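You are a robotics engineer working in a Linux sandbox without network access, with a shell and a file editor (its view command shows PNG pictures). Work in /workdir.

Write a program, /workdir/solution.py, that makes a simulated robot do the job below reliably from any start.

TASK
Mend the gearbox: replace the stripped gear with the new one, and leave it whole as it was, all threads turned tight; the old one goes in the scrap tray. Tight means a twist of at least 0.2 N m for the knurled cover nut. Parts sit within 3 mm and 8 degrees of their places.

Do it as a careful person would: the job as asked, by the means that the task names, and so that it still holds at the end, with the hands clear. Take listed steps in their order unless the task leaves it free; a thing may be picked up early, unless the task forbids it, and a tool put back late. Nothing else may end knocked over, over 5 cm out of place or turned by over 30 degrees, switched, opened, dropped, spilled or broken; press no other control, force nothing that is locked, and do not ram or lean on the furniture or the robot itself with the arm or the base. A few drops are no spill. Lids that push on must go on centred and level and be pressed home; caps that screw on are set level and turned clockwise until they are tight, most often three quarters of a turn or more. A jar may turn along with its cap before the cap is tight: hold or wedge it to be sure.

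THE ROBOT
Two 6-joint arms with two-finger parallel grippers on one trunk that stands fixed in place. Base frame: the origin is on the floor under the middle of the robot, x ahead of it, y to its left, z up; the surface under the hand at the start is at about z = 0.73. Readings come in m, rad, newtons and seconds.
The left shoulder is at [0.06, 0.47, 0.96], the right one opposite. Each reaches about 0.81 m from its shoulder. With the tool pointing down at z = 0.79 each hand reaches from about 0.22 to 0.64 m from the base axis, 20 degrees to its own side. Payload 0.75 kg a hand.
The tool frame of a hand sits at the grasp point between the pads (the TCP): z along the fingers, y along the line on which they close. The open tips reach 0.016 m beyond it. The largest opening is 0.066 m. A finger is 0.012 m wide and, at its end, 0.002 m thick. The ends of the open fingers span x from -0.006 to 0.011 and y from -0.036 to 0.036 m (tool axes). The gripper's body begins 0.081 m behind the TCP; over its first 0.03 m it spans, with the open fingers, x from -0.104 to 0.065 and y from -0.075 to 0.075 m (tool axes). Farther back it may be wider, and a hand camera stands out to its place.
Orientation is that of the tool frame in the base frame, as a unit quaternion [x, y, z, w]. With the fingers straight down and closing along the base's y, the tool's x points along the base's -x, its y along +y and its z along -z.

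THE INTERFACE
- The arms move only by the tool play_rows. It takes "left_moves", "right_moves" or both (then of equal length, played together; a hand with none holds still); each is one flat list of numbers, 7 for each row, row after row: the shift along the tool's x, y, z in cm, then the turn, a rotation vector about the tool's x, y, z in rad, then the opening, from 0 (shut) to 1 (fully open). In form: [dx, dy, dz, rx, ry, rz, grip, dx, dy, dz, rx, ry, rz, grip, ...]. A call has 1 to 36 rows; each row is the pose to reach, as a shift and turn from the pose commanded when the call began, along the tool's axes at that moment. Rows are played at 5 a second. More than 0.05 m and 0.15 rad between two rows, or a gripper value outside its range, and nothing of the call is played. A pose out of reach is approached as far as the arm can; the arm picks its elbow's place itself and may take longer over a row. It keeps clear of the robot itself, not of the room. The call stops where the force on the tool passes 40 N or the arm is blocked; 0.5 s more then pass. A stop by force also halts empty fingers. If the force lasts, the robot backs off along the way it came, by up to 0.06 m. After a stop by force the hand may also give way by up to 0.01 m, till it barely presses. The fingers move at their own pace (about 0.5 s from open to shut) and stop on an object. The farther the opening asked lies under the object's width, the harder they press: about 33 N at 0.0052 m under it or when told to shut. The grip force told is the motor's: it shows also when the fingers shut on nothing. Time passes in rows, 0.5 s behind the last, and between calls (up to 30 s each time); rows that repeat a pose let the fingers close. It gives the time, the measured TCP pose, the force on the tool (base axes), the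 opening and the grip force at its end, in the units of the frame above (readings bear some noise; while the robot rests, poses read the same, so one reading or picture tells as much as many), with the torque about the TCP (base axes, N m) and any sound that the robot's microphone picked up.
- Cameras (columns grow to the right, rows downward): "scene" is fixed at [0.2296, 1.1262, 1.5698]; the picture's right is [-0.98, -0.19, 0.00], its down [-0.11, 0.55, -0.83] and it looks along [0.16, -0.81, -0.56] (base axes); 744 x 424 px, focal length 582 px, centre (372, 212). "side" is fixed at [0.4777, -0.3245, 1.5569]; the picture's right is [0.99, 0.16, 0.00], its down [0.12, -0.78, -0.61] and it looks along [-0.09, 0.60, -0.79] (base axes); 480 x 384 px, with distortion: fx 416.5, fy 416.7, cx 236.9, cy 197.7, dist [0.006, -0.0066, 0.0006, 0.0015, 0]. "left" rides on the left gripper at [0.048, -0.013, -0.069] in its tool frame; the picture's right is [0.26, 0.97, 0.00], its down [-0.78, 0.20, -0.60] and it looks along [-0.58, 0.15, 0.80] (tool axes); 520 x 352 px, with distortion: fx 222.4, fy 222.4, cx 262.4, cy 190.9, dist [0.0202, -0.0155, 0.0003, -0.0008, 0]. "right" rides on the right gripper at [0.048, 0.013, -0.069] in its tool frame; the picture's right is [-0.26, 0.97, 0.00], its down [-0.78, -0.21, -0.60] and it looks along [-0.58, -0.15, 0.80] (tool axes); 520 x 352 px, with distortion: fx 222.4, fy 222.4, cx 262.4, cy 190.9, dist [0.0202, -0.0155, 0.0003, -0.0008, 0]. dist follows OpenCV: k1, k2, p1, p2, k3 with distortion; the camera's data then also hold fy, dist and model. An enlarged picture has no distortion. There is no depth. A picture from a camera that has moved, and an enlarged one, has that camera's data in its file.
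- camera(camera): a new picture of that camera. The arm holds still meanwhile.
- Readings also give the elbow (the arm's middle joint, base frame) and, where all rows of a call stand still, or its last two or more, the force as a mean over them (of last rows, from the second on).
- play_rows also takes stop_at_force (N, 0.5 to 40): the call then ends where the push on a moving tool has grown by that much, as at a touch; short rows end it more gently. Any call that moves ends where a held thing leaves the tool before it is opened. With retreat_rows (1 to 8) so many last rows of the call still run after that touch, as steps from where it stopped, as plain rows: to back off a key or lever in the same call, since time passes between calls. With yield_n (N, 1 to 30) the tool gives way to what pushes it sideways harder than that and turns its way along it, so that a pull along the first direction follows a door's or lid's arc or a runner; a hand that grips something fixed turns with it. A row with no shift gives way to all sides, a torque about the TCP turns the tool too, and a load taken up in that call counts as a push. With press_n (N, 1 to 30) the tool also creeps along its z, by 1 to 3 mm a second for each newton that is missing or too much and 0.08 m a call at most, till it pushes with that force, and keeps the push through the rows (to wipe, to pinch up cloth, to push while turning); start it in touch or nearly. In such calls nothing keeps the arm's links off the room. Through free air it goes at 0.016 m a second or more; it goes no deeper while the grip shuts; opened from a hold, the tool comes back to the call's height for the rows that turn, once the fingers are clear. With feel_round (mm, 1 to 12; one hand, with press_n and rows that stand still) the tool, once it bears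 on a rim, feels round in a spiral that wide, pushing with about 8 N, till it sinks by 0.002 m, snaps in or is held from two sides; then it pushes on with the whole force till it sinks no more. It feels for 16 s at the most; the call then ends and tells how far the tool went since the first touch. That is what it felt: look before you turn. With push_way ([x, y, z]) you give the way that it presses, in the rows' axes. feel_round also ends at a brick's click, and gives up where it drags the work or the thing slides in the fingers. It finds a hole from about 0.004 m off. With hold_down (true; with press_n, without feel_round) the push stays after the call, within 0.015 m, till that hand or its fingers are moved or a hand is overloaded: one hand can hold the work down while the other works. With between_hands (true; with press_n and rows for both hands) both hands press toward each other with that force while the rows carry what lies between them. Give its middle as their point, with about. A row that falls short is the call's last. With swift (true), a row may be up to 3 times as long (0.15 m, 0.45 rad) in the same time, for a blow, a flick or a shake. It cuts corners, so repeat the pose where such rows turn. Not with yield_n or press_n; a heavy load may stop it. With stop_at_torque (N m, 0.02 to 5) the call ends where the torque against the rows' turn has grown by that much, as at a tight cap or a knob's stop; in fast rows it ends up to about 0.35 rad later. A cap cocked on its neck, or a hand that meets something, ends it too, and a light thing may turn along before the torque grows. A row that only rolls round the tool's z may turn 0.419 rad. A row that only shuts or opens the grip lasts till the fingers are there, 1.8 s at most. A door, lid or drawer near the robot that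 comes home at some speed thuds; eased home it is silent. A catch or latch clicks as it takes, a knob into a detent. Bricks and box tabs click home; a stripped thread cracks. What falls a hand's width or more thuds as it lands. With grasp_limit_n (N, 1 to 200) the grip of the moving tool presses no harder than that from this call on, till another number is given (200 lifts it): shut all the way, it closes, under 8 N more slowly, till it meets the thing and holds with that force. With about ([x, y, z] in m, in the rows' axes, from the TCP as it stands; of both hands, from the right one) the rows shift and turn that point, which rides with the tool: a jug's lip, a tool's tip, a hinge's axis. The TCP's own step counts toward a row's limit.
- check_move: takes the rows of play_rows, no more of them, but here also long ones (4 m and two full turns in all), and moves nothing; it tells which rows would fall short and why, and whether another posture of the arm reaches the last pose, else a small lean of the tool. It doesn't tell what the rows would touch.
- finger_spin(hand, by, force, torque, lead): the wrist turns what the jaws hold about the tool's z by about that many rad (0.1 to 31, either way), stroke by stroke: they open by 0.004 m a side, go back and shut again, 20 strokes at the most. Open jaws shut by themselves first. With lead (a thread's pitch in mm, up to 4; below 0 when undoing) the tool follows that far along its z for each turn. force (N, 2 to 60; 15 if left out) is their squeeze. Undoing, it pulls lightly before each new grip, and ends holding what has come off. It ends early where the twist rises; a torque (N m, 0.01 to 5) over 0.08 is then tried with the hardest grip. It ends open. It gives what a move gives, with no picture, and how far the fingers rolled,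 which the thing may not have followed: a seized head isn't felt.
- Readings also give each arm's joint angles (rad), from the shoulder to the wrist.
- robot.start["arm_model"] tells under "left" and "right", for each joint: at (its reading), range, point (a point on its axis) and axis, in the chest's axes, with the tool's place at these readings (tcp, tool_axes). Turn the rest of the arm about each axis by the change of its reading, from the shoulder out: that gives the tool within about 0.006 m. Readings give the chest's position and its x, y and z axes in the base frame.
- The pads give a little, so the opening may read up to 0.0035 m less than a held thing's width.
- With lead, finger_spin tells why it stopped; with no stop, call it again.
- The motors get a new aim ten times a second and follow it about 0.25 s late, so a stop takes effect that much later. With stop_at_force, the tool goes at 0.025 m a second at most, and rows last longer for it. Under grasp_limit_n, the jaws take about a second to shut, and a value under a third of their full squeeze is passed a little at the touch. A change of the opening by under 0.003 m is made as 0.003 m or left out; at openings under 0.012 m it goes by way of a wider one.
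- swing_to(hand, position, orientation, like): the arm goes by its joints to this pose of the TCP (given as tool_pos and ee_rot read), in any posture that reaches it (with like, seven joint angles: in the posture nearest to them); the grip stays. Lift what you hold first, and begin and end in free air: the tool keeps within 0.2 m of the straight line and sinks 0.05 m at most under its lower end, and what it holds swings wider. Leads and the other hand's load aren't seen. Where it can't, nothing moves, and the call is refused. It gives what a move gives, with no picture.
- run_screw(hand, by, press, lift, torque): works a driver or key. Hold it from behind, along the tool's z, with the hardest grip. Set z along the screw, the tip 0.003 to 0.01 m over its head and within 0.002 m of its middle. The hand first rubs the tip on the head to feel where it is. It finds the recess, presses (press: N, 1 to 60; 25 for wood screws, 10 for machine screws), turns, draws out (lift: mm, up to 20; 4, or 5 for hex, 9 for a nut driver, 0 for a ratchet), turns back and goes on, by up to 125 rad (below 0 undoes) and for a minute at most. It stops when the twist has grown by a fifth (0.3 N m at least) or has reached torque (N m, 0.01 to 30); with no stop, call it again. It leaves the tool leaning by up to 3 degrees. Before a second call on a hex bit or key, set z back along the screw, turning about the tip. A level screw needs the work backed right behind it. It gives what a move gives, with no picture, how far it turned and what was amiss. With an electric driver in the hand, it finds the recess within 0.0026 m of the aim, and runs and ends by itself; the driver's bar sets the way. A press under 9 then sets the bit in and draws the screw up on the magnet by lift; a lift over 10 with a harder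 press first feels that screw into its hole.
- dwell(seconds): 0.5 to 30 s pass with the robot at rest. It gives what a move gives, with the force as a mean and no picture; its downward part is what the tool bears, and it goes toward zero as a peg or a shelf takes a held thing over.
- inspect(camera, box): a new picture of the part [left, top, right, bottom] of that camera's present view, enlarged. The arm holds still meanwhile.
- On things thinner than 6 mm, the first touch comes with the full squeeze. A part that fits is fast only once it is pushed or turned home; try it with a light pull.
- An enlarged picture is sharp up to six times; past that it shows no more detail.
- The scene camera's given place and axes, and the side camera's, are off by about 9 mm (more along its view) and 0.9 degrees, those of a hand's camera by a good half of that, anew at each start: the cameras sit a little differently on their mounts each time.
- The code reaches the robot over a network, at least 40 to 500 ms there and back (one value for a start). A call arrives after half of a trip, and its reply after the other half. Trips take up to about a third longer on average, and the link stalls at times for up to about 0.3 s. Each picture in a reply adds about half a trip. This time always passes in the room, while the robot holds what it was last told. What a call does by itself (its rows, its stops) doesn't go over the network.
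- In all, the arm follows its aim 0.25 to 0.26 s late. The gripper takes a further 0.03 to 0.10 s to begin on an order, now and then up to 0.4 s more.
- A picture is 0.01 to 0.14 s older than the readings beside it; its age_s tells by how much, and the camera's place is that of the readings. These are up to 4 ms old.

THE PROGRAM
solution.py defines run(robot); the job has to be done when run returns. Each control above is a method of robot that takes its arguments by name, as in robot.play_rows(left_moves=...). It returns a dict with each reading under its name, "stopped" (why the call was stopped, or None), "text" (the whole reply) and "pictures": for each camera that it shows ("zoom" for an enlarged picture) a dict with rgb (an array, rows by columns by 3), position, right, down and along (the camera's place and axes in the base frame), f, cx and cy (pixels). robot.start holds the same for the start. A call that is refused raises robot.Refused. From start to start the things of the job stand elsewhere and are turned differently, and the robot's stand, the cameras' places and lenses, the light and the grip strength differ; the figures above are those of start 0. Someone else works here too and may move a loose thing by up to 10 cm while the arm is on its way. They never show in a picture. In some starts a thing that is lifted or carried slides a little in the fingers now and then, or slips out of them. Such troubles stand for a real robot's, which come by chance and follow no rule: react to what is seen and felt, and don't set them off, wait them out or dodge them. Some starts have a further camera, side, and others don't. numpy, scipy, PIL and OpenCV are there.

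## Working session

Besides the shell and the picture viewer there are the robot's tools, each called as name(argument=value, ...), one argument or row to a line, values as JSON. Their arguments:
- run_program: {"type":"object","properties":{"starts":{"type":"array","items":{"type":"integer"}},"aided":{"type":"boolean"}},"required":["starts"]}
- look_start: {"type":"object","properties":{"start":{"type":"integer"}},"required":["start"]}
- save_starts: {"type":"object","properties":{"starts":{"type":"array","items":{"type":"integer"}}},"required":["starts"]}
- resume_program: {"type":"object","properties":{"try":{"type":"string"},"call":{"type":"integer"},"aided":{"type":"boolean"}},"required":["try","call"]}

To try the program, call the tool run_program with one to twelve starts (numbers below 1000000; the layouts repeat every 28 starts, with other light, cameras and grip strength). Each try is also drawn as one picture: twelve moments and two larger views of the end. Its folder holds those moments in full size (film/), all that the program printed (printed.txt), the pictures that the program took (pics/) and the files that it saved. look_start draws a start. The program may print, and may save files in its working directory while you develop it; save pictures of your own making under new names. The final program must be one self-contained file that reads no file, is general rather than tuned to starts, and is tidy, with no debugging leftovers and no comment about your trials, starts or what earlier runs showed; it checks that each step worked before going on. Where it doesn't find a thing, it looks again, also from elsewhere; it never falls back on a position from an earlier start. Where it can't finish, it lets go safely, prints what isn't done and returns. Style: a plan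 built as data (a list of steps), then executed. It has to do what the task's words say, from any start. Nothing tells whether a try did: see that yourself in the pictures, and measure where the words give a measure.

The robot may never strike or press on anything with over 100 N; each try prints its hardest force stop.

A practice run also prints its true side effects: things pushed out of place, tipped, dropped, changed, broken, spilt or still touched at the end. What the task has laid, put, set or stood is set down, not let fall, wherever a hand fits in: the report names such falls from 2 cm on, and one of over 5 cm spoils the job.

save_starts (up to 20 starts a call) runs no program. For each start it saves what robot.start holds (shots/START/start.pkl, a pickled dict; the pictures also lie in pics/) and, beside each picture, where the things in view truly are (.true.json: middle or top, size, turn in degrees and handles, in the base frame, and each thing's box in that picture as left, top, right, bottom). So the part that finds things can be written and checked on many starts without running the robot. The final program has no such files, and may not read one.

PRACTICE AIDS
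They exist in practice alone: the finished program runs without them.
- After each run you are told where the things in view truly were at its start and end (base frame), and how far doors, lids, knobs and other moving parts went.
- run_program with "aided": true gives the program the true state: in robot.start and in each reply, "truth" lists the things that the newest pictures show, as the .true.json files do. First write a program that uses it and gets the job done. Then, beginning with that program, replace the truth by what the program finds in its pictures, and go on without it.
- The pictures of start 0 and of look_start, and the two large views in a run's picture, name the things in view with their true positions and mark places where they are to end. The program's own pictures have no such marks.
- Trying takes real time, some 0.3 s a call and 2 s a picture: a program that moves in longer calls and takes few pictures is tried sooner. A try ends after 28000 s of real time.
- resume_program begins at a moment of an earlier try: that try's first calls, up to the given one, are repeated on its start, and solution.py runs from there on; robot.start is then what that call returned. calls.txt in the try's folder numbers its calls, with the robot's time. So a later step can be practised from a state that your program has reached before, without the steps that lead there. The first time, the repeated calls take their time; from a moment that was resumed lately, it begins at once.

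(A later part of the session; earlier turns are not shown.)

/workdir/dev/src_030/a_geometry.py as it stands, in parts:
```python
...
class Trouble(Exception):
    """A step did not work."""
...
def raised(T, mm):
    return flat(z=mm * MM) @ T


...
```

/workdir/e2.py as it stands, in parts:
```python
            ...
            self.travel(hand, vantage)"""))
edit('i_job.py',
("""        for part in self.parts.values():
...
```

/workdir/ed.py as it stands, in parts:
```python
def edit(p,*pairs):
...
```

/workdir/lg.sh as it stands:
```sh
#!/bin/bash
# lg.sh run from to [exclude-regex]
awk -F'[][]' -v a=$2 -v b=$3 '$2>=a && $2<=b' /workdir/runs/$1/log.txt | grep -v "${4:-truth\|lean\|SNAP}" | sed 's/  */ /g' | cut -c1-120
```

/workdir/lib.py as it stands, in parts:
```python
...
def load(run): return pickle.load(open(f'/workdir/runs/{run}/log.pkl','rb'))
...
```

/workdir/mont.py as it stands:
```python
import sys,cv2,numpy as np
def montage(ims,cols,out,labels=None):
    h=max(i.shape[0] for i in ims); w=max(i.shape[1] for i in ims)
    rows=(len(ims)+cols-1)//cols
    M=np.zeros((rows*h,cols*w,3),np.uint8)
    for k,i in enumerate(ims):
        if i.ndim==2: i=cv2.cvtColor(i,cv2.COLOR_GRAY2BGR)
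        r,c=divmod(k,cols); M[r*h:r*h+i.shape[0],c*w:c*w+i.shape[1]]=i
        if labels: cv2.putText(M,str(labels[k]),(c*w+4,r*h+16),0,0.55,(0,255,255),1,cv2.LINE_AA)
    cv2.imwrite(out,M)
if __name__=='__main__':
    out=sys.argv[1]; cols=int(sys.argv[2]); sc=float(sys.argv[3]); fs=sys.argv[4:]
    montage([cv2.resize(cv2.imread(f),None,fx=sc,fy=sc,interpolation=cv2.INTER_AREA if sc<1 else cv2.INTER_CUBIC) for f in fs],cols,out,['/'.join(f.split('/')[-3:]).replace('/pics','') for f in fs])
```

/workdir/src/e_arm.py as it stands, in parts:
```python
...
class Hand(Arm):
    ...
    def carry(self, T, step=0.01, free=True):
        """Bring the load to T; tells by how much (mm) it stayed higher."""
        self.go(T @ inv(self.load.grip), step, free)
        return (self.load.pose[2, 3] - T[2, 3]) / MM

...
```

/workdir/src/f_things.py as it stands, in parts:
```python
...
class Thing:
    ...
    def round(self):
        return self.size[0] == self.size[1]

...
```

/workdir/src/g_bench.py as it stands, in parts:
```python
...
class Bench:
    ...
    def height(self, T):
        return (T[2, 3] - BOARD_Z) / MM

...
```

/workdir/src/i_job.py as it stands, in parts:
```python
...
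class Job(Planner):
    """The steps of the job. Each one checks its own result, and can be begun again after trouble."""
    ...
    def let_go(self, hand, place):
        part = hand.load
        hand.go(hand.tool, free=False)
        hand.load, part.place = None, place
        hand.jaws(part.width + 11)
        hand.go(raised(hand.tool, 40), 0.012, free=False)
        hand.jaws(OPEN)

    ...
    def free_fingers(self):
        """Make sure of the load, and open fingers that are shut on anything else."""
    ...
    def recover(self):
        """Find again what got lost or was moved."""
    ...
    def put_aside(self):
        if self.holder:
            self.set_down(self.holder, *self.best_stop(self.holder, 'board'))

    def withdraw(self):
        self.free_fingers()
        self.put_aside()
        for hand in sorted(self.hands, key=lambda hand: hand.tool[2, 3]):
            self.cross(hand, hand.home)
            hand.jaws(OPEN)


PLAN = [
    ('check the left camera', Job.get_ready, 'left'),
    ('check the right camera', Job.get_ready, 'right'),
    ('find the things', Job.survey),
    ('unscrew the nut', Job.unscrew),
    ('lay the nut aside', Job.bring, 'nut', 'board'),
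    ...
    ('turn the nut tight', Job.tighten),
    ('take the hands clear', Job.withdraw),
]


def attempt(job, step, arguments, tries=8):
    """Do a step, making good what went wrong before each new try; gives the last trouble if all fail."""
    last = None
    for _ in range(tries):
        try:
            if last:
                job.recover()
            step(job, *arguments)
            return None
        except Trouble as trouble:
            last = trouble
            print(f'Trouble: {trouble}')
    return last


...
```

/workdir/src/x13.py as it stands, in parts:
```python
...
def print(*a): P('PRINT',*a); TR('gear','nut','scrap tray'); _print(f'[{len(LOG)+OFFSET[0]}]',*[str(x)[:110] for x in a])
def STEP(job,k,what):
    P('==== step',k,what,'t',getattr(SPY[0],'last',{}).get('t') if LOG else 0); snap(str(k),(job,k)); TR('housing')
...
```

run_program(
  starts=[155,156,158,159,160,161,162,163],
  aided=true,
)

```text
start 155: the program ran to its end; ended at 1441 s after 704 calls; force stops 0; side effects: none; picture: runs/033_start155/film.png
truly, at the start (base frame, m): gearbox housing middle [0.418, 0.322, 0.783], turned -38.0 degrees; gear cover middle [0.418, 0.322, 0.81], turned -38.0 degrees; motor pinion middle [0.389, 0.344, 0.792], turned -38.0 degrees; new gear middle [0.472, 0.061, 0.755], turned 117.0 degrees; output gear middle [0.446, 0.3, 0.792], turned -38.0 degrees; knurled cover nut middle [0.418, 0.322, 0.821], turned -38.0 degrees; stripped gear middle [0.418, 0.322, 0.792], turned -38.0 degrees; scrap top [0.447, -0.044, 0.746], turned -88.0 degrees; scrap tray middle [0.447, -0.044, 0.753], turned -88.0 degrees; grey project board middle [0.428, 0.205, 0.736], turned -88.0 degrees; servo horn pack middle [0.47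, 0.62, 0.738], turned -12.0 degrees; brown mailer right inner wall middle [0.397, 0.716, 0.731], turned to 0.0 degrees (shut 90.0, open 0.0); brown mailer right wall top middle [0.397, 0.75, 0.731], turned to 0.0 degrees (shut 90.0, open 0.0); boxed gyro board middle [0.55, 0.685, 0.738], turned -96.0 degrees; brown mailer right outer wall middle [0.397, 0.785, 0.731], turned to -0.0 degrees (shut 90.0, open 0.0); brown mailer right front ear middle [0.31, 0.795, 0.731], turned to -0.0 degrees (shut 90.0, open 0.0)
truly, at the end (base frame, m): gearbox housing middle [0.418, 0.322, 0.783], turned -38.0 degrees; gear cover middle [0.389, 0.118, 0.746], turned -117.0 degrees; motor pinion middle [0.389, 0.344, 0.792], turned -36.0 degrees; new gear middle [0.418, 0.322, 0.792], turned -25.0 degrees; output gear middle [0.34, 0.237, 0.755], turned 55.0 degrees; knurled cover nut middle [0.327, 0.155, 0.749], turned -42.0 degrees; stripped gear middle [0.446, -0.045, 0.759], turned -140.0 degrees; scrap top [0.448, -0.044, 0.746], turned -88.0 degrees; grey project board middle [0.428, 0.205, 0.736], turned -88.0 degrees; servo horn pack middle [0.47, 0.62, 0.738], turned -12.0 degrees; scrap tray middle [0.448, -0.044, 0.753], turned -88.0 degrees; gearbox leaflet middle [0.783, 0.148, 0.863], turned -85.0 degrees; boxed gyro board middle [0.55, 0.685, 0.738], turned -96.0 degrees; brown mailer right inner wall middle [0.397, 0.716, 0.731], turned to 0.0 degrees (shut 90.0, open 0.0); brown mailer right wall top middle [0.397, 0.75, 0.731], turned to 0.0 degrees (shut 90.0, open 0.0)
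truly, parts that move: brown mailer right inner wall turns from 90 (shut) to 0 (open) degrees: 0 at the start, 0 to 0 on the way, 0 at the end; brown mailer right wall top turns from 90 (shut) to 0 (open) degrees: 0 at the start, 0 to 0 on the way, 0 at the end; brown mailer right outer wall turns from 90 (shut) to 0 (open) degrees: -0 at the start, -0 to -0 on the way, -0 at the end; brown mailer right front ear turns from 90 (shut) to 0 (open) degrees: -0 at the start, -0 to -0 on the way, -0 at the end; brown mailer right back ear turns from 90 (shut) to 0 (open) degrees: 0 at the start, 0 to 0 on the way, 0 at the end; brown mailer right lid wing turns from 90 (shut) to 0 (open) degrees: 0 at the start, 0 to 0 on the way, 0 at the end
[299] DROP to [ 46. -94.  14.] tilt 136
[299] Trouble: dropped on purpose
[484] RESULT None [-1.  1. 50.] 0
[532] DROP to [-16. 107.  14.] tilt 136
[532] Trouble: dropped on purpose
[704] RESULT None [-1.  1. 50.] 0
[704] The gearbox is mended.

start 156: the program ran to its end; ended at 1246 s after 681 calls; force stops 0; side effects: none; picture: runs/033_start156/film.png
truly, at the start (base frame, m): gearbox housing middle [0.357, -0.054, 0.783], turned -140.0 degrees; gear cover middle [0.357, -0.054, 0.81], turned -140.0 degrees; motor pinion middle [0.385, -0.031, 0.792], turned -140.0 degrees; new gear middle [0.438, -0.209, 0.755], turned 12.0 degrees; output gear middle [0.33, -0.078, 0.792], turned -140.0 degrees; knurled cover nut middle [0.357, -0.054, 0.821], turned -140.0 degrees; stripped gear middle [0.357, -0.054, 0.792], turned -140.0 degrees; scrap top [0.411, -0.317, 0.746], turned -91.0 degrees; scrap tray middle [0.411, -0.317, 0.753], turned -91.0 degrees; grey project board middle [0.406, -0.067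, 0.736], turned -91.0 degrees
truly, at the end (base frame, m): gearbox housing middle [0.354, -0.053, 0.783], turned -136.0 degrees; gear cover middle [0.439, -0.128, 0.746], turned -149.0 degrees; motor pinion middle [0.38, -0.028, 0.792], turned -138.0 degrees; new gear middle [0.354, -0.053, 0.792], turned 148.0 degrees; output gear middle [0.333, -0.204, 0.755], turned 115.0 degrees; knurled cover nut middle [0.29, -0.261, 0.749], turned -178.0 degrees; stripped gear middle [0.413, -0.312, 0.759], turned 127.0 degrees; scrap top [0.411, -0.317, 0.746], turned -91.0 degrees; grey project board middle [0.406, -0.067, 0.736], turned -91.0 degrees; scrap tray middle [0.411, -0.317, 0.753], turned -91.0 degrees; gearbox leaflet middle [0.721, 0.046, 0.863], turned -100.0 degrees
truly, parts that move: brown mailer right inner wall turns from 90 (shut) to 0 (open) degrees: 0 at the start, 0 to 0 on the way, 0 at the end; brown mailer right wall top turns from 90 (shut) to 0 (open) degrees: 0 at the start, 0 to 0 on the way, 0 at the end; brown mailer right outer wall turns from 90 (shut) to 0 (open) degrees: -0 at the start, -0 to -0 on the way, -0 at the end; brown mailer right front ear turns from 90 (shut) to 0 (open) degrees: -0 at the start, -0 to -0 on the way, -0 at the end; brown mailer right back ear turns from 90 (shut) to 0 (open) degrees: 0 at the start, 0 to 0 on the way, 0 at the end
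[53] Trouble: the scrap tray is not where it was
[292] DROP to [-5. 76. 14.] tilt 136
[292] Trouble: dropped on purpose
[471] RESULT None [ 0. -0. 50.] 0
[520] DROP to [-1. 76. 14.] tilt 136
[520] Trouble: dropped on purpose
[681] RESULT None [ 0. -0. 50.] 0
[681] The gearbox is mended.

start 158: the program ran to its end; ended at 1434 s after 665 calls; force stops 0; side effects: none; picture: runs/033_start158/film.png
truly, at the start (base frame, m): gearbox housing middle [0.421, 0.267, 0.783], turned -128.0 degrees; gear cover middle [0.421, 0.267, 0.81], turned -128.0 degrees; motor pinion middle [0.443, 0.295, 0.792], turned -128.0 degrees; new gear middle [0.449, 0.059, 0.755], turned 15.0 degrees; output gear middle [0.398, 0.239, 0.792], turned -128.0 degrees; knurled cover nut middle [0.421, 0.267, 0.821], turned -128.0 degrees; stripped gear middle [0.421, 0.267, 0.792], turned -128.0 degrees; scrap top [0.354, 0.038, 0.746], turned -3.0 degrees; scrap tray middle [0.354, 0.038, 0.753], turned -3.0 degrees; grey project board middle [0.385, 0.164, 0.736], turned -92.0 degrees; servo horn pack middle [0.42, 0.62, 0.738], turned -12.0 degrees; boxed gyro board middle [0.5, 0.685, 0.738], turned -96.0 degrees; brown mailer right inner wall middle [0.347, 0.716, 0.731], turned to 0.0 degrees (shut 90.0, open 0.0); brown mailer right wall top middle [0.347, 0.75, 0.731], turned to 0.0 degrees (shut 90.0, open 0.0)
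truly, at the end (base frame, m): gearbox housing middle [0.421, 0.267, 0.783], turned -129.0 degrees; gear cover middle [0.39, 0.425, 0.746], turned 179.0 degrees; motor pinion middle [0.444, 0.295, 0.792], turned -128.0 degrees; new gear middle [0.421, 0.267, 0.792], turned -83.0 degrees; output gear middle [0.305, 0.306, 0.755], turned -129.0 degrees; knurled cover nut middle [0.3, 0.147, 0.749], turned -136.0 degrees; stripped gear middle [0.358, 0.037, 0.759], turned -137.0 degrees; scrap top [0.354, 0.038, 0.746], turned -3.0 degrees; grey project board middle [0.385, 0.164, 0.736], turned -92.0 degrees; scrap tray middle [0.354, 0.038, 0.753], turned -3.0 degrees; gearbox leaflet middle [0.734, 0.137, 0.863], turned -85.0 degrees; servo horn pack middle [0.42, 0.62, 0.738], turned -12.0 degrees; red plug middle [0.534, -0.56, 0.735], turned 90.0 degrees; boxed gyro board middle [0.5, 0.685, 0.738], turned -96.0 degrees; yellow plug middle [0.526, -0.616, 0.735], turned 90.0 degrees
truly, parts that move: brown mailer right inner wall turns from 90 (shut) to 0 (open) degrees: 0 at the start, 0 to 0 on the way, 0 at the end; brown mailer right wall top turns from 90 (shut) to 0 (open) degrees: 0 at the start, 0 to 0 on the way, 0 at the end; brown mailer right outer wall turns from 90 (shut) to 0 (open) degrees: -0 at the start, -0 to -0 on the way, -0 at the end; brown mailer right back ear turns from 90 (shut) to 0 (open) degrees: 0 at the start, 0 to 0 on the way, 0 at the end
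[201] Trouble: the left hand stopped: stopped in row 8 (left hand): the held thing left the tool; the commanded pose
[257] DROP to [51. 83. 14.] tilt 136
[257] Trouble: dropped on purpose
[420] RESULT None [ 1. -2. 50.] 0
[468] DROP to [27. 92. 14.] tilt 136
[468] Trouble: dropped on purpose
[665] RESULT None [ 0. -1. 50.] 0
[665] The gearbox is mended.

start 159: the program ran to its end; ended at 1251 s after 630 calls; force stops 0; side effects: none; picture: runs/033_start159/film.png
truly, at the start (base frame, m): gearbox housing middle [0.377, 0.237, 0.783], turned -111.0 degrees; gear cover middle [0.377, 0.237, 0.81], turned -111.0 degrees; motor pinion middle [0.39, 0.271, 0.792], turned -111.0 degrees; new gear middle [0.39, 0.032, 0.755], turned 110.0 degrees; output gear middle [0.364, 0.204, 0.792], turned -111.0 degrees; knurled cover nut middle [0.377, 0.237, 0.821], turned -111.0 degrees; stripped gear middle [0.377, 0.237, 0.792], turned -111.0 degrees; scrap top [0.362, -0.1, 0.746], turned -88.0 degrees; scrap tray middle [0.362, -0.1, 0.753], turned -88.0 degrees; grey project board middle [0.342, 0.149, 0.736], turned -88.0 degrees; servo horn pack middle [0.37, 0.62, 0.738], turned -12.0 degrees; gearbox leaflet middle [0.669, 0.175, 0.863], turned -89.0 degrees; boxed gyro board middle [0.45, 0.685, 0.738], turned -96.0 degrees
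truly, at the end (base frame, m): gearbox housing middle [0.377, 0.237, 0.783], turned -111.0 degrees; gear cover middle [0.301, 0.048, 0.746], turned 92.0 degrees; motor pinion middle [0.39, 0.271, 0.792], turned -124.0 degrees; new gear middle [0.377, 0.237, 0.792], turned -1.0 degrees; output gear middle [0.307, 0.372, 0.755], turned -126.0 degrees; knurled cover nut middle [0.363, 0.416, 0.749], turned -58.0 degrees; stripped gear middle [0.374, -0.089, 0.759], turned 104.0 degrees; scrap top [0.362, -0.101, 0.746], turned -88.0 degrees; grey project board middle [0.342, 0.149, 0.736], turned -88.0 degrees; gearbox leaflet middle [0.669, 0.175, 0.863], turned -89.0 degrees; scrap tray middle [0.362, -0.101, 0.753], turned -88.0 degrees; servo horn pack middle [0.37, 0.62, 0.738], turned -12.0 degrees; red plug middle [0.484, -0.56, 0.735], turned 90.0 degrees
truly, parts that move: brown mailer right inner wall turns from 90 (shut) to 0 (open) degrees: 0 at the start, 0 to 0 on the way, 0 at the end; brown mailer right wall top turns from 90 (shut) to 0 (open) degrees: 0 at the start, 0 to 0 on the way, 0 at the end; brown mailer right outer wall turns from 90 (shut) to 0 (open) degrees: -0 at the start, -0 to -0 on the way, -0 at the end; brown mailer right back ear turns from 90 (shut) to 0 (open) degrees: 0 at the start, 0 to 0 on the way, 0 at the end
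[209] Trouble: the left hand stopped: stopped in row 10 (left hand): the held thing left the tool; the commanded pos
[267] DROP to [139. 121.  13.] tilt 0
[286] DROP to [43. 98. 14.] tilt 136
[286] Trouble: dropped on purpose
[365] Trouble: the left hand stopped: stopped in row 13 (left hand): the held thing left the tool; the commanded pos
[406] RESULT None [ 1.  0. 50.] 0
[454] DROP to [105. 138.  13.] tilt 0
[474] DROP to [ 34. 105.  14.] tilt 136
[474] Trouble: dropped on purpose
[630] RESULT None [ 1.  0. 50.] 0
[630] The gearbox is mended.

start 160: the program ran to its end; ended at 1747 s after 844 calls; force stops 0; side effects: none; picture: runs/033_start160/film.png
truly, at the start (base frame, m): gearbox housing middle [0.351, 0.11, 0.783], turned -130.0 degrees; gear cover middle [0.351, 0.11, 0.81], turned -130.0 degrees; motor pinion middle [0.374, 0.138, 0.792], turned -130.0 degrees; new gear middle [0.407, -0.018, 0.755], turned 77.0 degrees; output gear middle [0.328, 0.083, 0.792], turned -130.0 degrees; knurled cover nut middle [0.351, 0.11, 0.821], turned -130.0 degrees; stripped gear middle [0.351, 0.11, 0.792], turned -130.0 degrees; scrap top [0.441, -0.127, 0.746], turned -91.0 degrees; grey project board middle [0.388, 0.023, 0.736], turned -90.0 degrees; scrap tray middle [0.441, -0.127, 0.753], turned -91.0 degrees; servo horn pack middle [0.42, 0.52, 0.738], turned -12.0 degrees; boxed gyro board middle [0.5, 0.585, 0.738], turned -96.0 degrees; gearbox leaflet middle [0.728, 0.03, 0.863], turned -92.0 degrees; brown mailer right inner wall middle [0.347, 0.616, 0.731], turned to 0.0 degrees (shut 90.0, open 0.0); brown mailer right wall top middle [0.347, 0.65, 0.731], turned to 0.0 degrees (shut 90.0, open 0.0)
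truly, at the end (base frame, m): gearbox housing middle [0.35, 0.111, 0.783], turned -131.0 degrees; gear cover middle [0.483, 0.252, 0.746], turned 90.0 degrees; motor pinion middle [0.374, 0.138, 0.792], turned -126.0 degrees; new gear middle [0.35, 0.111, 0.792], turned -90.0 degrees; output gear middle [0.343, 0.271, 0.755], turned -68.0 degrees; knurled cover nut middle [0.423, 0.292, 0.749], turned -76.0 degrees; stripped gear middle [0.444, -0.127, 0.759], turned 68.0 degrees; scrap top [0.442, -0.128, 0.746], turned -90.0 degrees; grey project board middle [0.388, 0.023, 0.736], turned -90.0 degrees; scrap tray middle [0.442, -0.128, 0.753], turned -90.0 degrees; gearbox leaflet middle [0.728, 0.03, 0.863], turned -92.0 degrees; servo horn pack middle [0.42, 0.52, 0.738], turned -12.0 degrees
truly, parts that move: brown mailer right inner wall turns from 90 (shut) to 0 (open) degrees: 0 at the start, 0 to 0 on the way, 0 at the end; brown mailer right wall top turns from 90 (shut) to 0 (open) degrees: 0 at the start, 0 to 0 on the way, 0 at the end; brown mailer right outer wall turns from 90 (shut) to 0 (open) degrees: -0 at the start, -0 to -0 on the way, -0 at the end; brown mailer right front ear turns from 90 (shut) to 0 (open) degrees: -0 at the start, -0 to -0 on the way, -0 at the end; brown mailer right back ear turns from 90 (shut) to 0 (open) degrees: 0 at the start, 0 to 0 on the way, 0 at the end
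[268] Trouble: the new gear is not where it was
[297] DROP to [ -0. 111.  14.] tilt 136
[297] Trouble: dropped on purpose
[446] Trouble: the left hand cannot reach [ 0.311 -0.104  0.786]
[531] RESULT None [ 2.  2. 50.] 0
[582] DROP to [108. 140.  13.] tilt 0
[610] Trouble: relay
[631] DROP to [75. 93. 14.] tilt 136
[631] Trouble: dropped on purpose
[844] RESULT None [ 3.  1. 50.] 0
[844] The gearbox is mended.

start 161: the program ran to its end; ended at 1640 s after 796 calls; force stops 0; side effects: none; picture: runs/033_start161/film.png
truly, at the start (base frame, m): gearbox housing middle [0.368, 0.136, 0.783], turned -98.0 degrees; gear cover middle [0.368, 0.136, 0.81], turned -98.0 degrees; motor pinion middle [0.373, 0.172, 0.792], turned -98.0 degrees; new gear middle [0.356, -0.063, 0.755], turned 133.0 degrees; output gear middle [0.362, 0.1, 0.792], turned -98.0 degrees; knurled cover nut middle [0.368, 0.136, 0.821], turned -98.0 degrees; stripped gear middle [0.368, 0.136, 0.792], turned -98.0 degrees; scrap top [0.378, -0.243, 0.746], turned -91.0 degrees; grey project board middle [0.371, 0.007, 0.736], turned -91.0 degrees; scrap tray middle [0.378, -0.243, 0.753], turned -91.0 degrees; gearbox leaflet middle [0.698, 0.104, 0.863], turned -104.0 degrees; servo horn pack middle [0.42, 0.52, 0.738], turned -12.0 degrees
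truly, at the end (base frame, m): gearbox housing middle [0.368, 0.135, 0.783], turned -98.0 degrees; gear cover middle [0.345, 0.289, 0.746], turned -177.0 degrees; motor pinion middle [0.373, 0.171, 0.792], turned -99.0 degrees; new gear middle [0.368, 0.135, 0.792], turned 53.0 degrees; output gear middle [0.308, 0.007, 0.755], turned -36.0 degrees; knurled cover nut middle [0.447, 0.268, 0.749], turned -162.0 degrees; stripped gear middle [0.378, -0.252, 0.759], turned 155.0 degrees; scrap top [0.379, -0.243, 0.746], turned -91.0 degrees; grey project board middle [0.371, 0.007, 0.736], turned -91.0 degrees; gearbox leaflet middle [0.698, 0.104, 0.863], turned -104.0 degrees; scrap tray middle [0.379, -0.243, 0.753], turned -91.0 degrees; servo horn pack middle [0.42, 0.52, 0.738], turned -12.0 degrees
truly, parts that move: brown mailer right inner wall turns from 90 (shut) to 0 (open) degrees: 0 at the start, 0 to 0 on the way, 0 at the end; brown mailer right wall top turns from 90 (shut) to 0 (open) degrees: 0 at the start, 0 to 0 on the way, 0 at the end; brown mailer right outer wall turns from 90 (shut) to 0 (open) degrees: -0 at the start, -0 to -0 on the way, -0 at the end; brown mailer right front ear turns from 90 (shut) to 0 (open) degrees: -0 at the start, -0 to -0 on the way, -0 at the end; brown mailer right back ear turns from 90 (shut) to 0 (open) degrees: 0 at the start, 0 to 0 on the way, 0 at the end
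[254] Trouble: the stripped gear is not where it was
[306] DROP to [108.  15.  14.] tilt 136
[306] Trouble: dropped on purpose
[542] RESULT None [ 0. -2. 50.] 0
[593] DROP to [-8. 80. 14.] tilt 136
[593] Trouble: dropped on purpose
[796] RESULT None [-1. -3. 50.] 0
[796] The gearbox is mended.

start 162: the program ran to its end; ended at 1307 s after 677 calls; force stops 0; side effects: none; picture: runs/033_start162/film.png
truly, at the start (base frame, m): gearbox housing middle [0.402, 0.206, 0.783], turned -89.0 degrees; gear cover middle [0.402, 0.206, 0.81], turned -89.0 degrees; motor pinion middle [0.401, 0.242, 0.792], turned -89.0 degrees; new gear middle [0.382, 0.05, 0.755], turned 79.0 degrees; output gear middle [0.403, 0.17, 0.792], turned -89.0 degrees; knurled cover nut middle [0.402, 0.206, 0.821], turned -89.0 degrees; stripped gear middle [0.402, 0.206, 0.792], turned -89.0 degrees; scrap top [0.33, -0.125, 0.746], turned -92.0 degrees; scrap tray middle [0.33, -0.125, 0.753], turned -92.0 degrees; grey project board middle [0.327, 0.125, 0.736], turned -92.0 degrees; servo horn pack middle [0.37, 0.62, 0.738], turned -12.0 degrees; gearbox leaflet middle [0.676, 0.183, 0.863], turned -81.0 degrees; boxed gyro board middle [0.45, 0.685, 0.738], turned -96.0 degrees; brown mailer right inner wall middle [0.297, 0.716, 0.731], turned to 0.0 degrees (shut 90.0, open 0.0)
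truly, at the end (base frame, m): gearbox housing middle [0.402, 0.204, 0.783], turned -90.0 degrees; gear cover middle [0.298, 0.049, 0.746], turned 86.0 degrees; motor pinion middle [0.402, 0.241, 0.792], turned -86.0 degrees; new gear middle [0.402, 0.204, 0.792], turned 131.0 degrees; output gear middle [0.301, 0.332, 0.755], turned 45.0 degrees; knurled cover nut middle [0.361, 0.391, 0.749], turned -65.0 degrees; stripped gear middle [0.334, -0.126, 0.759], turned -114.0 degrees; scrap top [0.33, -0.126, 0.746], turned -92.0 degrees; grey project board middle [0.328, 0.124, 0.736], turned -92.0 degrees; gearbox leaflet middle [0.676, 0.183, 0.863], turned -81.0 degrees; scrap tray middle [0.33, -0.126, 0.753], turned -92.0 degrees; red plug middle [0.484, -0.56, 0.735], turned 90.0 degrees; yellow plug middle [0.476, -0.616, 0.735], turned 90.0 degrees; servo horn pack middle [0.37, 0.62, 0.738], turned -12.0 degrees; blue plug middle [0.467, -0.672, 0.735], turned 90.0 degrees
truly, parts that move: brown mailer right inner wall turns from 90 (shut) to 0 (open) degrees: 0 at the start, 0 to 0 on the way, 0 at the end; brown mailer right wall top turns from 90 (shut) to 0 (open) degrees: 0 at the start, 0 to 0 on the way, 0 at the end; brown mailer right outer wall turns from 90 (shut) to 0 (open) degrees: -0 at the start, -0 to -0 on the way, -0 at the end; brown mailer right back ear turns from 90 (shut) to 0 (open) degrees: 0 at the start, 0 to 0 on the way, 0 at the end; brown mailer right lid wing turns from 90 (shut) to 0 (open) degrees: 0 at the start, 0 to 0 on the way, 0 at the end
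[297] DROP to [107. -13.  14.] tilt 136
[297] Trouble: dropped on purpose
[423] RESULT None [ 1. -0. 50.] 0
[475] DROP to [-11. -96.  14.] tilt 136
[475] Trouble: dropped on purpose
[677] RESULT None [ 2.  0. 50.] 0
[677] The gearbox is mended.

start 163: the program ran to its end; ended at 1551 s after 731 calls; force stops 0; side effects: none; picture: runs/033_start163/film.png
truly, at the start (base frame, m): gearbox housing middle [0.336, 0.202, 0.783], turned -93.0 degrees; gear cover middle [0.336, 0.202, 0.81], turned -93.0 degrees; motor pinion middle [0.338, 0.238, 0.792], turned -93.0 degrees; new gear middle [0.415, 0.002, 0.755], turned -114.0 degrees; output gear middle [0.334, 0.166, 0.792], turned -93.0 degrees; knurled cover nut middle [0.336, 0.202, 0.821], turned -93.0 degrees; stripped gear middle [0.336, 0.202, 0.792], turned -93.0 degrees; scrap top [0.367, -0.138, 0.746], turned -86.0 degrees; scrap tray middle [0.367, -0.138, 0.753], turned -86.0 degrees; grey project board middle [0.341, 0.111, 0.736], turned -86.0 degrees; servo horn pack middle [0.37, 0.57, 0.738], turned -12.0 degrees; gearbox leaflet middle [0.659, 0.066, 0.863], turned -91.0 degrees; boxed gyro board middle [0.45, 0.635, 0.738], turned -96.0 degrees; brown mailer right inner wall middle [0.297, 0.666, 0.731], turned to 0.0 degrees (shut 90.0, open 0.0); brown mailer right wall top middle [0.297, 0.7, 0.731], turned to 0.0 degrees (shut 90.0, open 0.0); brown mailer right outer wall middle [0.297, 0.735, 0.731], turned to -0.0 degrees (shut 90.0, open 0.0)
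truly, at the end (base frame, m): gearbox housing middle [0.337, 0.201, 0.783], turned -93.0 degrees; gear cover middle [0.303, 0.016, 0.746], turned 123.0 degrees; motor pinion middle [0.338, 0.237, 0.792], turned -93.0 degrees; new gear middle [0.337, 0.201, 0.792], turned -18.0 degrees; output gear middle [0.426, 0.344, 0.755], turned 175.0 degrees; knurled cover nut middle [0.365, 0.38, 0.749], turned -43.0 degrees; stripped gear middle [0.366, -0.136, 0.759], turned 12.0 degrees; scrap top [0.367, -0.138, 0.746], turned -87.0 degrees; grey project board middle [0.342, 0.111, 0.736], turned -87.0 degrees; gearbox leaflet middle [0.659, 0.066, 0.863], turned -91.0 degrees; scrap tray middle [0.367, -0.138, 0.753], turned -87.0 degrees; servo horn pack middle [0.37, 0.57, 0.738], turned -12.0 degrees; red plug middle [0.484, -0.61, 0.735], turned 90.0 degrees; yellow plug middle [0.476, -0.666, 0.735], turned 90.0 degrees
truly, parts that move: brown mailer right inner wall turns from 90 (shut) to 0 (open) degrees: 0 at the start, 0 to 0 on the way, 0 at the end; brown mailer right wall top turns from 90 (shut) to 0 (open) degrees: 0 at the start, 0 to 0 on the way, 0 at the end; brown mailer right outer wall turns from 90 (shut) to 0 (open) degrees: -0 at the start, -0 to -0 on the way, -0 at the end; brown mailer right back ear turns from 90 (shut) to 0 (open) degrees: 0 at the start, 0 to 0 on the way, 0 at the end; brown mailer right lid wing turns from 90 (shut) to 0 (open) degrees: 0 at the start, 0 to 0 on the way, 0 at the end
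[270] DROP to [147. 122.  13.] tilt 0
[292] DROP to [54. 56. 28.] tilt 56
[292] Trouble: dropped on purpose
[434] RESULT None [ 0.  1. 50.] 0
[483] DROP to [108. 101.  14.] tilt 136
[483] Trouble: dropped on purpose
[570] Trouble: not found: new gear
[731] RESULT None [ 1.  0. 50.] 0
[731] The gearbox is mended.
```

```bash
cd /workdir; cp -r src dev/src_033; for s in 155 156 158 159 160 161 162 163; do echo "== $s"; awk '/DROP/{f=1} f' runs/033_start$s/log.txt | grep -E 'DROP|TUMBLED|GRASP|STOP' | awk '/DROP/{printf "\n D"} /TUMBLED/{printf " T%s(%s/%s)",$1,$(NF-5)~/\|/?$(NF-6):$(NF-4),$NF} /GRASP/{printf " %s%d",substr($5,1,1),$NF} /STOP/{printf ">%s",substr($3,1,1)}' | cut -c1-200; echo; done; ./lg.sh 033_start156 50 56; ./lg.sh 033_start161 246 256;  ./lg.sh 033_start160 440 450
```

```text
== 155

 D T[376](|/136) l0>b T[404](|/136) l36>b T[433](|/0) l0>s l0>b l0>s
 D T[606](|/136) l0>b T[637](|/136) l36>b T[666](|/0) l0>s

== 156

 D T[373](|/136) r10>b T[403](|/136) r36>b T[435](|/0) l10>s r0>b r0>s
 D T[598](|/136) r36>b T[636](|/0) l10>s

== 158

 D T[321](|/136) l0>b T[352](|/136) l36>b T[383](|/0) l20>s l0>b l0>s
 D T[542](|/136) l10>b T[571](|/136) l28>b T[601](|/136) l36>b T[630](|/0) l0>s

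== 159

 D l0>s
 D T[349](|/136) l10>b l0>s l0>b l0>s
 D l0>s
 D T[533](|/136) l0>b T[561](|/136) l36>b T[593](|/0) l0>s

== 160

 D T[398](|/136) l0>b T[428](|/136) l36>b>b T[464](|/0) r0>b l0>s l0>b l0>s
 D r0>b l0>s
 D T[719](|/136) r0>b T[747](|/136) r36>b T[777](|/0) r0>b l0>s

== 161

 D T[403](|/136) r10>b T[438](|/136) r28>b T[469](|/0) r0>b l10>s l0>b l0>s
 D T[696](|/136) l10>b T[730](|/136) r36>b T[760](|/0) l20>s

== 162

 D T[349](|/136) r36>b T[388](|/0) l0>s l0>b l0>s
 D T[544](|/136) l0>b T[576](|/135) l36>b T[605](|/0) l0>s

== 163

 D l0>s
 D T[347](|/56) l20>b T[377](|/0) l0>s l0>b l0>s
 D T[570](|/136) T[639](|/136) l0>b T[669](|/136) l36>b T[699](|/0) l0>s

[51] fit new gear q=0.85 [ 435.8 -207.9 750.4] yaw 2.7 tilt 0.8
[53] fit scrap tray q=0.56 [ 393.5 -317. 746.2] yaw 86.3 tilt 0.3
[53] PRINT Trouble: the scrap tray is not where it was
[55] fit wide q=0.00 [0. 0. 0.] yaw 0.0 tilt 0.0
[56] fit scrap tray q=0.85 [ 405.1 -315.3 748.2] yaw 87.7 tilt 0.9
[250] fit stripped gear q=0.76 [293.4 -96. 741.5] yaw -149.2 tilt 1.0
[250] GRASP stripped gear right [294.2 -94.6 777.4] yaw -149.2 tilt 0.0
[254] fit stripped gear q=0.18 [ 274.3 -122.3 742.9] yaw -151.6 tilt 0.2
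[254] PRINT Trouble: the stripped gear is not where it was
[256] fit wide q=0.00 [0. 0. 0.] yaw 0.0 tilt 0.0
[440] carry z 45.9 err [ 0.5 0.4 -1.2] tilt 135.8 gap 50.8
[441] fit new gear q=0.87 [425. 229.4 787. ] yaw -120.1 tilt 44.2
[441] grip [7.4 0.1 9.3] tiltxy [-79.9 -0.2]
[441] STOP board [ 307.8 -104. 763.2] yaw -121.1 tilt 56.0
[446] fit new gear q=0.78 [ 307.4 -105.6 785.2] yaw -95.5 tilt 56.0
[446] grip [7.3 0.2 9.5] tiltxy [-79.9 -0.3]
[446] PRINT Trouble: the left hand cannot reach [ 0.311 -0.104 0.786]
[447] STOP board [ 307. -183.5 763.2] yaw -64.9 tilt 56.0
```

```bash
cd /workdir && ./lg.sh 033_start163 520 625 | grep -E 'new gear|TUMB' | head -50
```

```text
[521] fit new gear q=0.15 [431. 59.8 740.9] yaw 10.4 tilt 0.3
[522] fit new gear q=0.14 [ 524.5 -143.3 738.5] yaw -8.7 tilt 0.5
[523] fit new gear q=0.16 [ 354.8 -190.1 740. ] yaw -7.3 tilt 0.4
[524] fit new gear q=0.14 [535.3 38.6 742.4] yaw -5.4 tilt 0.8
[528] fit new gear q=0.17 [419.8 86.8 738.6] yaw 9.3 tilt 1.1
[529] fit new gear q=0.17 [451. 97.5 741.8] yaw 8.8 tilt 1.7
[530] fit new gear q=0.15 [246.5 429.8 740.3] yaw -6.5 tilt 2.1
[533] fit new gear q=0.17 [528.8 99.9 743.6] yaw 9.6 tilt 2.7
[534] fit new gear q=0.17 [529.3 126.2 742.4] yaw -8.0 tilt 1.0
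[535] fit new gear q=0.12 [525.4 193.5 741. ] yaw -8.9 tilt 3.1
[536] fit new gear q=0.13 [526.6 221.3 739.6] yaw -2.9 tilt 0.3
[537] fit new gear q=0.17 [561.4 69.3 741.2] yaw -17.0 tilt 0.3
[546] fit new gear q=0.21 [413.3 92.2 745.5] yaw -11.3 tilt 2.9
[549] fit new gear q=0.22 [367.2 223.2 767.5] yaw 14.5 tilt 72.6
[552] fit new gear q=0.21 [406.8 82.1 759.4] yaw 58.4 tilt 54.3
[555] fit new gear q=0.38 [478.2 141.6 765. ] yaw 21.2 tilt 63.9
[558] fit new gear q=0.18 [275.2 153. 764.7] yaw 46.6 tilt 58.6
[561] fit new gear q=0.37 [479.1 164.3 764.7] yaw 8.5 tilt 63.3
[564] fit new gear q=0.24 [344.9 147. 764.4] yaw -74.1 tilt 60.0
[567] fit new gear q=0.46 [481.9 85. 765.2] yaw 33.0 tilt 65.4
[570] fit new gear q=0.15 [336.8 7.9 762.9] yaw -137.7 tilt 63.2
[570] TUMBLED False None [372.7 113.2 840.8] yaw 58.0 tilt 0.1 true tilt 0 | [0.433, 0.089, 0.756] 136
[570] PRINT Trouble: not found: new gear
[573] fit new gear q=0.16 [429.8 77.9 741.5] yaw 2.4 tilt 0.3
[574] fit new gear q=0.17 [ 355.3 -226. 742.1] yaw 11.8 tilt 0.0
[577] fit new gear q=0.09 [458.6 88.4 742.2] yaw -1.0 tilt 0.1
[578] fit new gear q=0.12 [ 383.2 -189. 741.1] yaw 3.5 tilt 0.1
[581] fit new gear q=0.17 [429.2 78. 743.3] yaw 5.5 tilt 0.4
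[582] fit new gear q=0.14 [ 528. -111.8 741.1] yaw -10.5 tilt 0.4
[588] fit new gear q=0.20 [438.7 86.8 741.1] yaw 12.8 tilt 0.4
[589] fit new gear q=0.15 [ 538.5 -156.9 738.7] yaw -16.1 tilt 0.3
[593] fit new gear q=0.16 [429.4 70.9 742.3] yaw 1.6 tilt 0.3
[596] fit new gear q=0.15 [431.6 71.8 741.5] yaw -14.8 tilt 0.2
[597] fit new gear q=0.14 [ 528.9 -124.2 741.1] yaw -5.4 tilt 0.1
[598] fit new gear q=0.17 [ 390.4 -171.4 741.3] yaw 1.9 tilt 0.1
[602] fit new gear q=0.16 [433.3 58.1 740.8] yaw 9.8 tilt 0.5
[605] fit new gear q=0.15 [432.2 60.8 740.6] yaw 12.7 tilt 1.1
[606] fit new gear q=0.12 [ 522.1 -141.6 743.5] yaw -0.2 tilt 0.3
[607] fit new gear q=0.17 [ 371.9 -192.8 736.6] yaw -1.8 tilt 0.3
[608] fit new gear q=0.15 [ 387.2 -187.7 739.8] yaw 4.5 tilt 0.9
[609] fit new gear q=0.14 [561.2 41. 740.3] yaw 6.9 tilt 0.5
[613] fit new gear q=0.17 [454.6 93.3 740.8] yaw -1.5 tilt 0.5
[614] fit new gear q=0.18 [453.9 93.7 741.4] yaw -0.8 tilt 0.4
[615] fit new gear q=0.16 [246.3 427.4 741.4] yaw -14.3 tilt 1.0
[618] fit new gear q=0.17 [535.2 100.9 743.3] yaw 4.5 tilt 1.4
[619] fit new gear q=0.14 [531.1 152.8 739.9] yaw 5.4 tilt 1.0
[620] fit new gear q=0.11 [536.2 50.4 740.6] yaw 10.0 tilt 1.2
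[621] fit new gear q=0.17 [542.4 91.6 737.5] yaw -16.5 tilt 0.9
```

```bash
cd /workdir && python3 mont.py v/a.png 3 0.55 runs/033_start163/fit_{546,552,639}_new.jpg
```

```text
(no output)
```

View /workdir/v/a.png

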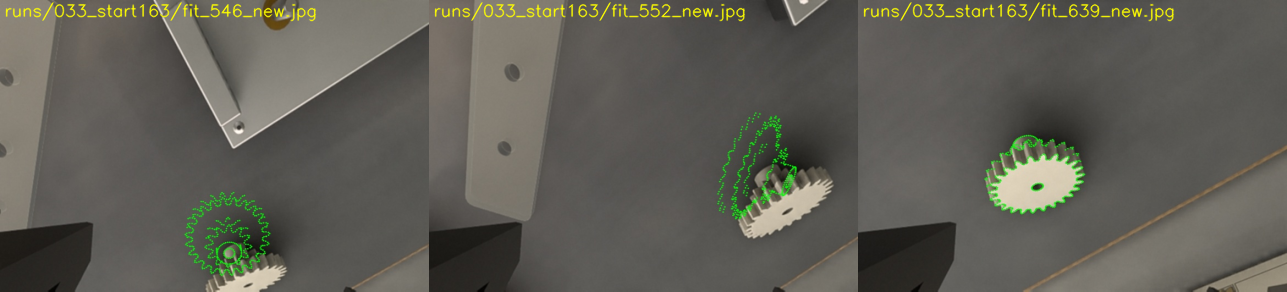

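```bash
cd /workdir && cat t32.py | head -30; grep -h "^\[.*DROP" runs/028_*/log.txt | cut -d' ' -f3- | sed 's/  */ /g' | awk '{print $1, $NF}' | sort | uniq -c
```

```text
import pickle,glob,sys,numpy as np
n_runs=0
for run in sorted(glob.glob(sys.argv[1])):
    try: d=pickle.load(open(run+'/log.pkl','rb'))
    except Exception: continue
    tr={t['name']:t for t in d['start'].get('truth') or [] if 'centre' in t}; n_runs+=1; near={}
    for i,(n,kw,o,x) in enumerate(d['log']):
        for k,t in tr.items():
            for s in('left','right'):
                if o.get(s+'_tool_pos') and o[s+'_grip_width']<.039 and o[s+'_grip_force']>3 and np.linalg.norm(np.array(o[s+'_tool_pos'])-t['centre'])<.045: near[k]=i
        for t in o.get('truth') or []:
            k=t['name']
            if 'centre' not in t: continue
            if k in tr:
                a,b=np.array(tr[k]['centre']),np.array(t['centre'])
                if np.linalg.norm(a-b)>.015 and abs(a[2]-b[2])<.002 and (b[2]<.77 or 'housing' in k) and i-near.get(k,-99)>6: print(run[5:],i+1,k,a[:2],b[:2],round(np.linalg.norm(a-b)*1e3),t['yaw']-tr[k]['yaw'])
            tr[k]=t
print(n_runs)
      1 cover 161
      3 cover 180
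      1 cover 42
      1 new 133
      1 new 135
      4 new 136
      1 new 2
      1 new 50
      1 nut 0
      3 nut 180
      1 nut 90
      3 output 0
      1 output 129
      3 output 180
      1 output 52
```

```bash
cd /workdir && for f in runs/0{20,21,22,23,24,25,26,27,29,30,31,32,33}_*/log.txt; do awk -v F=${f:5:12} '/==== step/{st=$4} /GRASP/{p=$3} /PRINT Trouble.*(left the tool|slipped out)/{ if(!d) print F, st, p, $1} /DROP/{d=1}' $f; done 2>/dev/null | awk '{k=$2" "$3; c[k]++} END{for(k in c) print k,c[k]}' | sort -n; ls -d runs/0{20,21,22,23,24,25,26,27,29,30,31,32,33}_* 2>/dev/null | wc -l
```

```text
5 cover 4
6 output 5
7 output 1
7 stripped 1
8 new 4
8 stripped 4
9 new 1
9 output 1
10 cover 1
10 new 1
10 output 1
11 output 1
12 cover 1
12 nut 1
112
```

```bash
cd /workdir && cat > t45.py <<'E'
import pickle,glob,re,numpy as np
TN={'nut':'knurled cover nut','cover':'gear cover','output':'output gear','stripped':'stripped gear','new':'new gear'}
for run in sorted(glob.glob('runs/0[23]*')):
    if run[5:8]=='028' : continue
    try: L=open(run+'/log.txt').read().split('\n')
    except: continue
    part=None; ev=[]; st=None
    for l in L:
        if 'DROP' in l: break
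        m=re.match(r'\[(\d+)\] GRASP (\w+)',l)
        if m: part=m[2]
        m=re.match(r'\[(\d+)\] ==== step (\d+)',l)
        if m: st=int(m[2]); part='nut' if st in(3,4,13) else part
        m=re.match(r'\[(\d+)\] PRINT Trouble.*(left the tool|slipped out)',l)
        if m: ev.append((int(m[1]),part,st))
    if not ev: continue
    try: d=pickle.load(open(run+'/log.pkl','rb'))
    except: continue
    for n,p,st in ev:
        n-=d['offset']; H=None; before=after=None
        for i,(_,kw,o,x) in enumerate(d['log']):
            for t in o.get('truth') or []:
                if t['name']=='gearbox housing' and i<n: H=t
                if t['name']==TN[p] and i>=n and after is None: after=t
        o=d['log'][n-1][2]; side='left' if 'left_moves' in d['log'][n-1][1] else 'right'
        if H is None or after is None: print(run[5:],p,st,'?'); continue
        a=np.radians(H['yaw']); R=np.array([[np.cos(a),np.sin(a)],[-np.sin(a),np.cos(a)]])
        f=lambda c:np.r_[R@(np.array(c[:2])-H['centre'][:2]),c[2]-.742]*1e3
        print(run[5:],p,st,np.round(f(o[side+'_tool_pos'])),'->',np.round(f(after['centre'])),after['tilt'])
E
python3 t45.py
```

```text
022_start67 output 6 [-161.   -1.  128.] -> [-136.    0.   13.] 0
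022_start73 output 6 [31.  1. 85.] -> [36.  1. 50.] 0
022_start73 cover 10 [ -19. -168.  115.] -> [ -12. -164.    4.] 0
022_start76 output 6 [ 33.   3. 112.] -> [36.  0. 50.] 0
022_start76 output 6 [ 33.   2. 100.] -> [37. -0. 50.] 0
022_start76 new 8 [ 60. 119. 138.] -> [ 88. 138.  13.] 0
022_start77 output 9 [-120.  -88.   54.] -> [-122.  -90.   13.] 0
023_start81 output 6 [40.  5. 81.] -> [36.  1. 50.] 0
023_start85 nut 12 [ 12. -11.  95.] -> [ 0.  0. 81.] 5
026_start100 cover 5 [-68. 138. 118.] -> [-67. 139.   4.] 0
026_start95 new 8 [ 97.  88. 118.] -> [96. 87. 13.] 0
026_start98 stripped 7 [ 4. -1. 83.] -> [ 0.  0. 50.] 0
026_start98 new 8 [ 57.  98. 114.] -> [ 50. 102.  13.] 0
026_start98 new 8 [  5.  26. 134.] -> [ 1. 55. 28.] 58
027_start102 new 10 [ 17.  49. 140.] -> [18. 56. 28.] 55
027_start104 cover 5 [ -1.  -1. 103.] -> [ 0.  0. 68.] 0
027_start110 cover 5 [-176.  -18.   26.] -> [-168.  -23.    4.] 0
027_start110 cover 12 [  8. -22. 157.] -> [ 132.    3. -738.] 0
027_start111 output 11 [-118. -107.  102.] -> [-115. -108.   13.] 0
030_start138 output 10 [161.  48.  55.] -> [167.  49.  13.] 0
030_start141 output 7 [36.  7. 97.] -> [36. -0. 58.] 2
031_start143 new 9 [ -6.  10. 150.] -> [18. 61. 14.] 136
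031_start153 cover 5 [ -1.   1. 108.] -> [ 0.  0. 68.] 0
031_start153 stripped 8 [165. -30.  60.] -> [162. -26.  13.] 0
032_start162 stripped 8 [-9. -0. 87.] -> [ 0.  0. 50.] 0
033_start158 stripped 8 [ 0.  5. 84.] -> [ 0.  0. 50.] 0
033_start159 stripped 8 [ 41.  25. 154.] -> [ 47. 127.  13.] 0
```

```bash
cd /workdir && python3 - <<'E'
from ed import edit
edit('i_job.py',
("""    def withdraw(self):
        self.free_fingers()
        self.put_aside()
""","""    def let_down(self):
        \"\"\"Lower a load straight down till something bears it, and let go of it.\"\"\"
        hand = self.holder
        if hand:
            start = hand.load.pose
            for depth in np.arange(5, self.height(start) + 15, 5):
                if hand.carry(raised(start, -depth), 0.005, free=False) > 5:
                    break
            self.let_go(hand, None)

    def withdraw(self):
"""),
(("def attempt(job, step",None),'''RETREAT = [Job.free_fingers, Job.put_aside, Job.let_down, Job.withdraw]


def attempt(job, step, arguments=(), tries=8):
    """Do a step, making good what went wrong before each new try; gives the last trouble if all fail."""
    last = None
    for _ in range(tries):
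        try:
            if last:
                job.recover()
            step(job, *arguments)
            return None
        except (Trouble, ArithmeticError, ValueError) as trouble:
            last = trouble
            print(f'Trouble: {trouble}')
    return last


def execute(job, first=0):
    for k, (what, step, *arguments) in enumerate(PLAN):
        if k < first: continue
        STEP(job, k, what)
        trouble = attempt(job, step, arguments)
        if trouble:
            print(f'Gave up at "{what}": {trouble}. Not done: ' + '; '.join(later[0] for later in PLAN[k:]))
            for move in RETREAT:
                attempt(job, move, tries=1)
            return
    print('The gearbox is mended.')

'''),
("""    ('take the hands clear', Job.withdraw),
]


RETREAT""","""    ('take the hands clear', Job.withdraw),
]
RETREAT"""))
E
sed -n '/^PLAN/,$p' src/i_job.py | tail -36; cat mkfinal.py
```

```text
    ('fit the output gear', Job.bring, 'output gear', 'seat'),
    ('fit the cover', Job.bring, 'cover', 'seat'),
    ('fit the nut', Job.bring, 'nut', 'seat'),
    ('turn the nut tight', Job.tighten),
    ('take the hands clear', Job.withdraw),
]
RETREAT = [Job.free_fingers, Job.put_aside, Job.let_down, Job.withdraw]


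def attempt(job, step, arguments=(), tries=8):
    """Do a step, making good what went wrong before each new try; gives the last trouble if all fail."""
    last = None
    for _ in range(tries):
        try:
            if last:
                job.recover()
            step(job, *arguments)
            return None
        except (Trouble, ArithmeticError, ValueError) as trouble:
            last = trouble
            print(f'Trouble: {trouble}')
    return last


def execute(job, first=0):
    for k, (what, step, *arguments) in enumerate(PLAN):
        if k < first: continue
        STEP(job, k, what)
        trouble = attempt(job, step, arguments)
        if trouble:
            print(f'Gave up at "{what}": {trouble}. Not done: ' + '; '.join(later[0] for later in PLAN[k:]))
            for move in RETREAT:
                attempt(job, move, tries=1)
            return
    print('The gearbox is mended.')

import re,glob,ast,collections
doc='''"""Mends the gearbox: takes it apart, swaps the stripped gear for the new one, and closes it again.

Things are found by fitting models of their edges to the pictures of the hand cameras. The job itself is PLAN, at the
end of this file; each of its steps checks its result, and is begun again after what went wrong has been made good.
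"""
'''
src=''.join(open(f).read() for f in sorted(glob.glob('/workdir/src/[a-i]_*.py')))
src=re.sub(r'(?m)^ *(DBG|P|STEP)\(.*\n','',src)
src=src.replace('def execute(job, first=0):','def execute(job):').replace('        if k < first: continue\n','')
src=doc+src.rstrip()+'\n\n\ndef run(robot):\n    execute(Job(robot))\n'
open('/workdir/solution.py','w').write(src)
tree=ast.parse(src); words=collections.Counter(re.findall(r'[A-Za-z_]\w*',src))
print('lines',src.count('\n'),'longest',max(map(len,src.split('\n'))),'once:',[n.name for n in ast.walk(tree) if isinstance(n,(ast.FunctionDef,ast.ClassDef)) and words[n.name]<2],[w for w,c in words.items() if w.isupper() and c<2])
```

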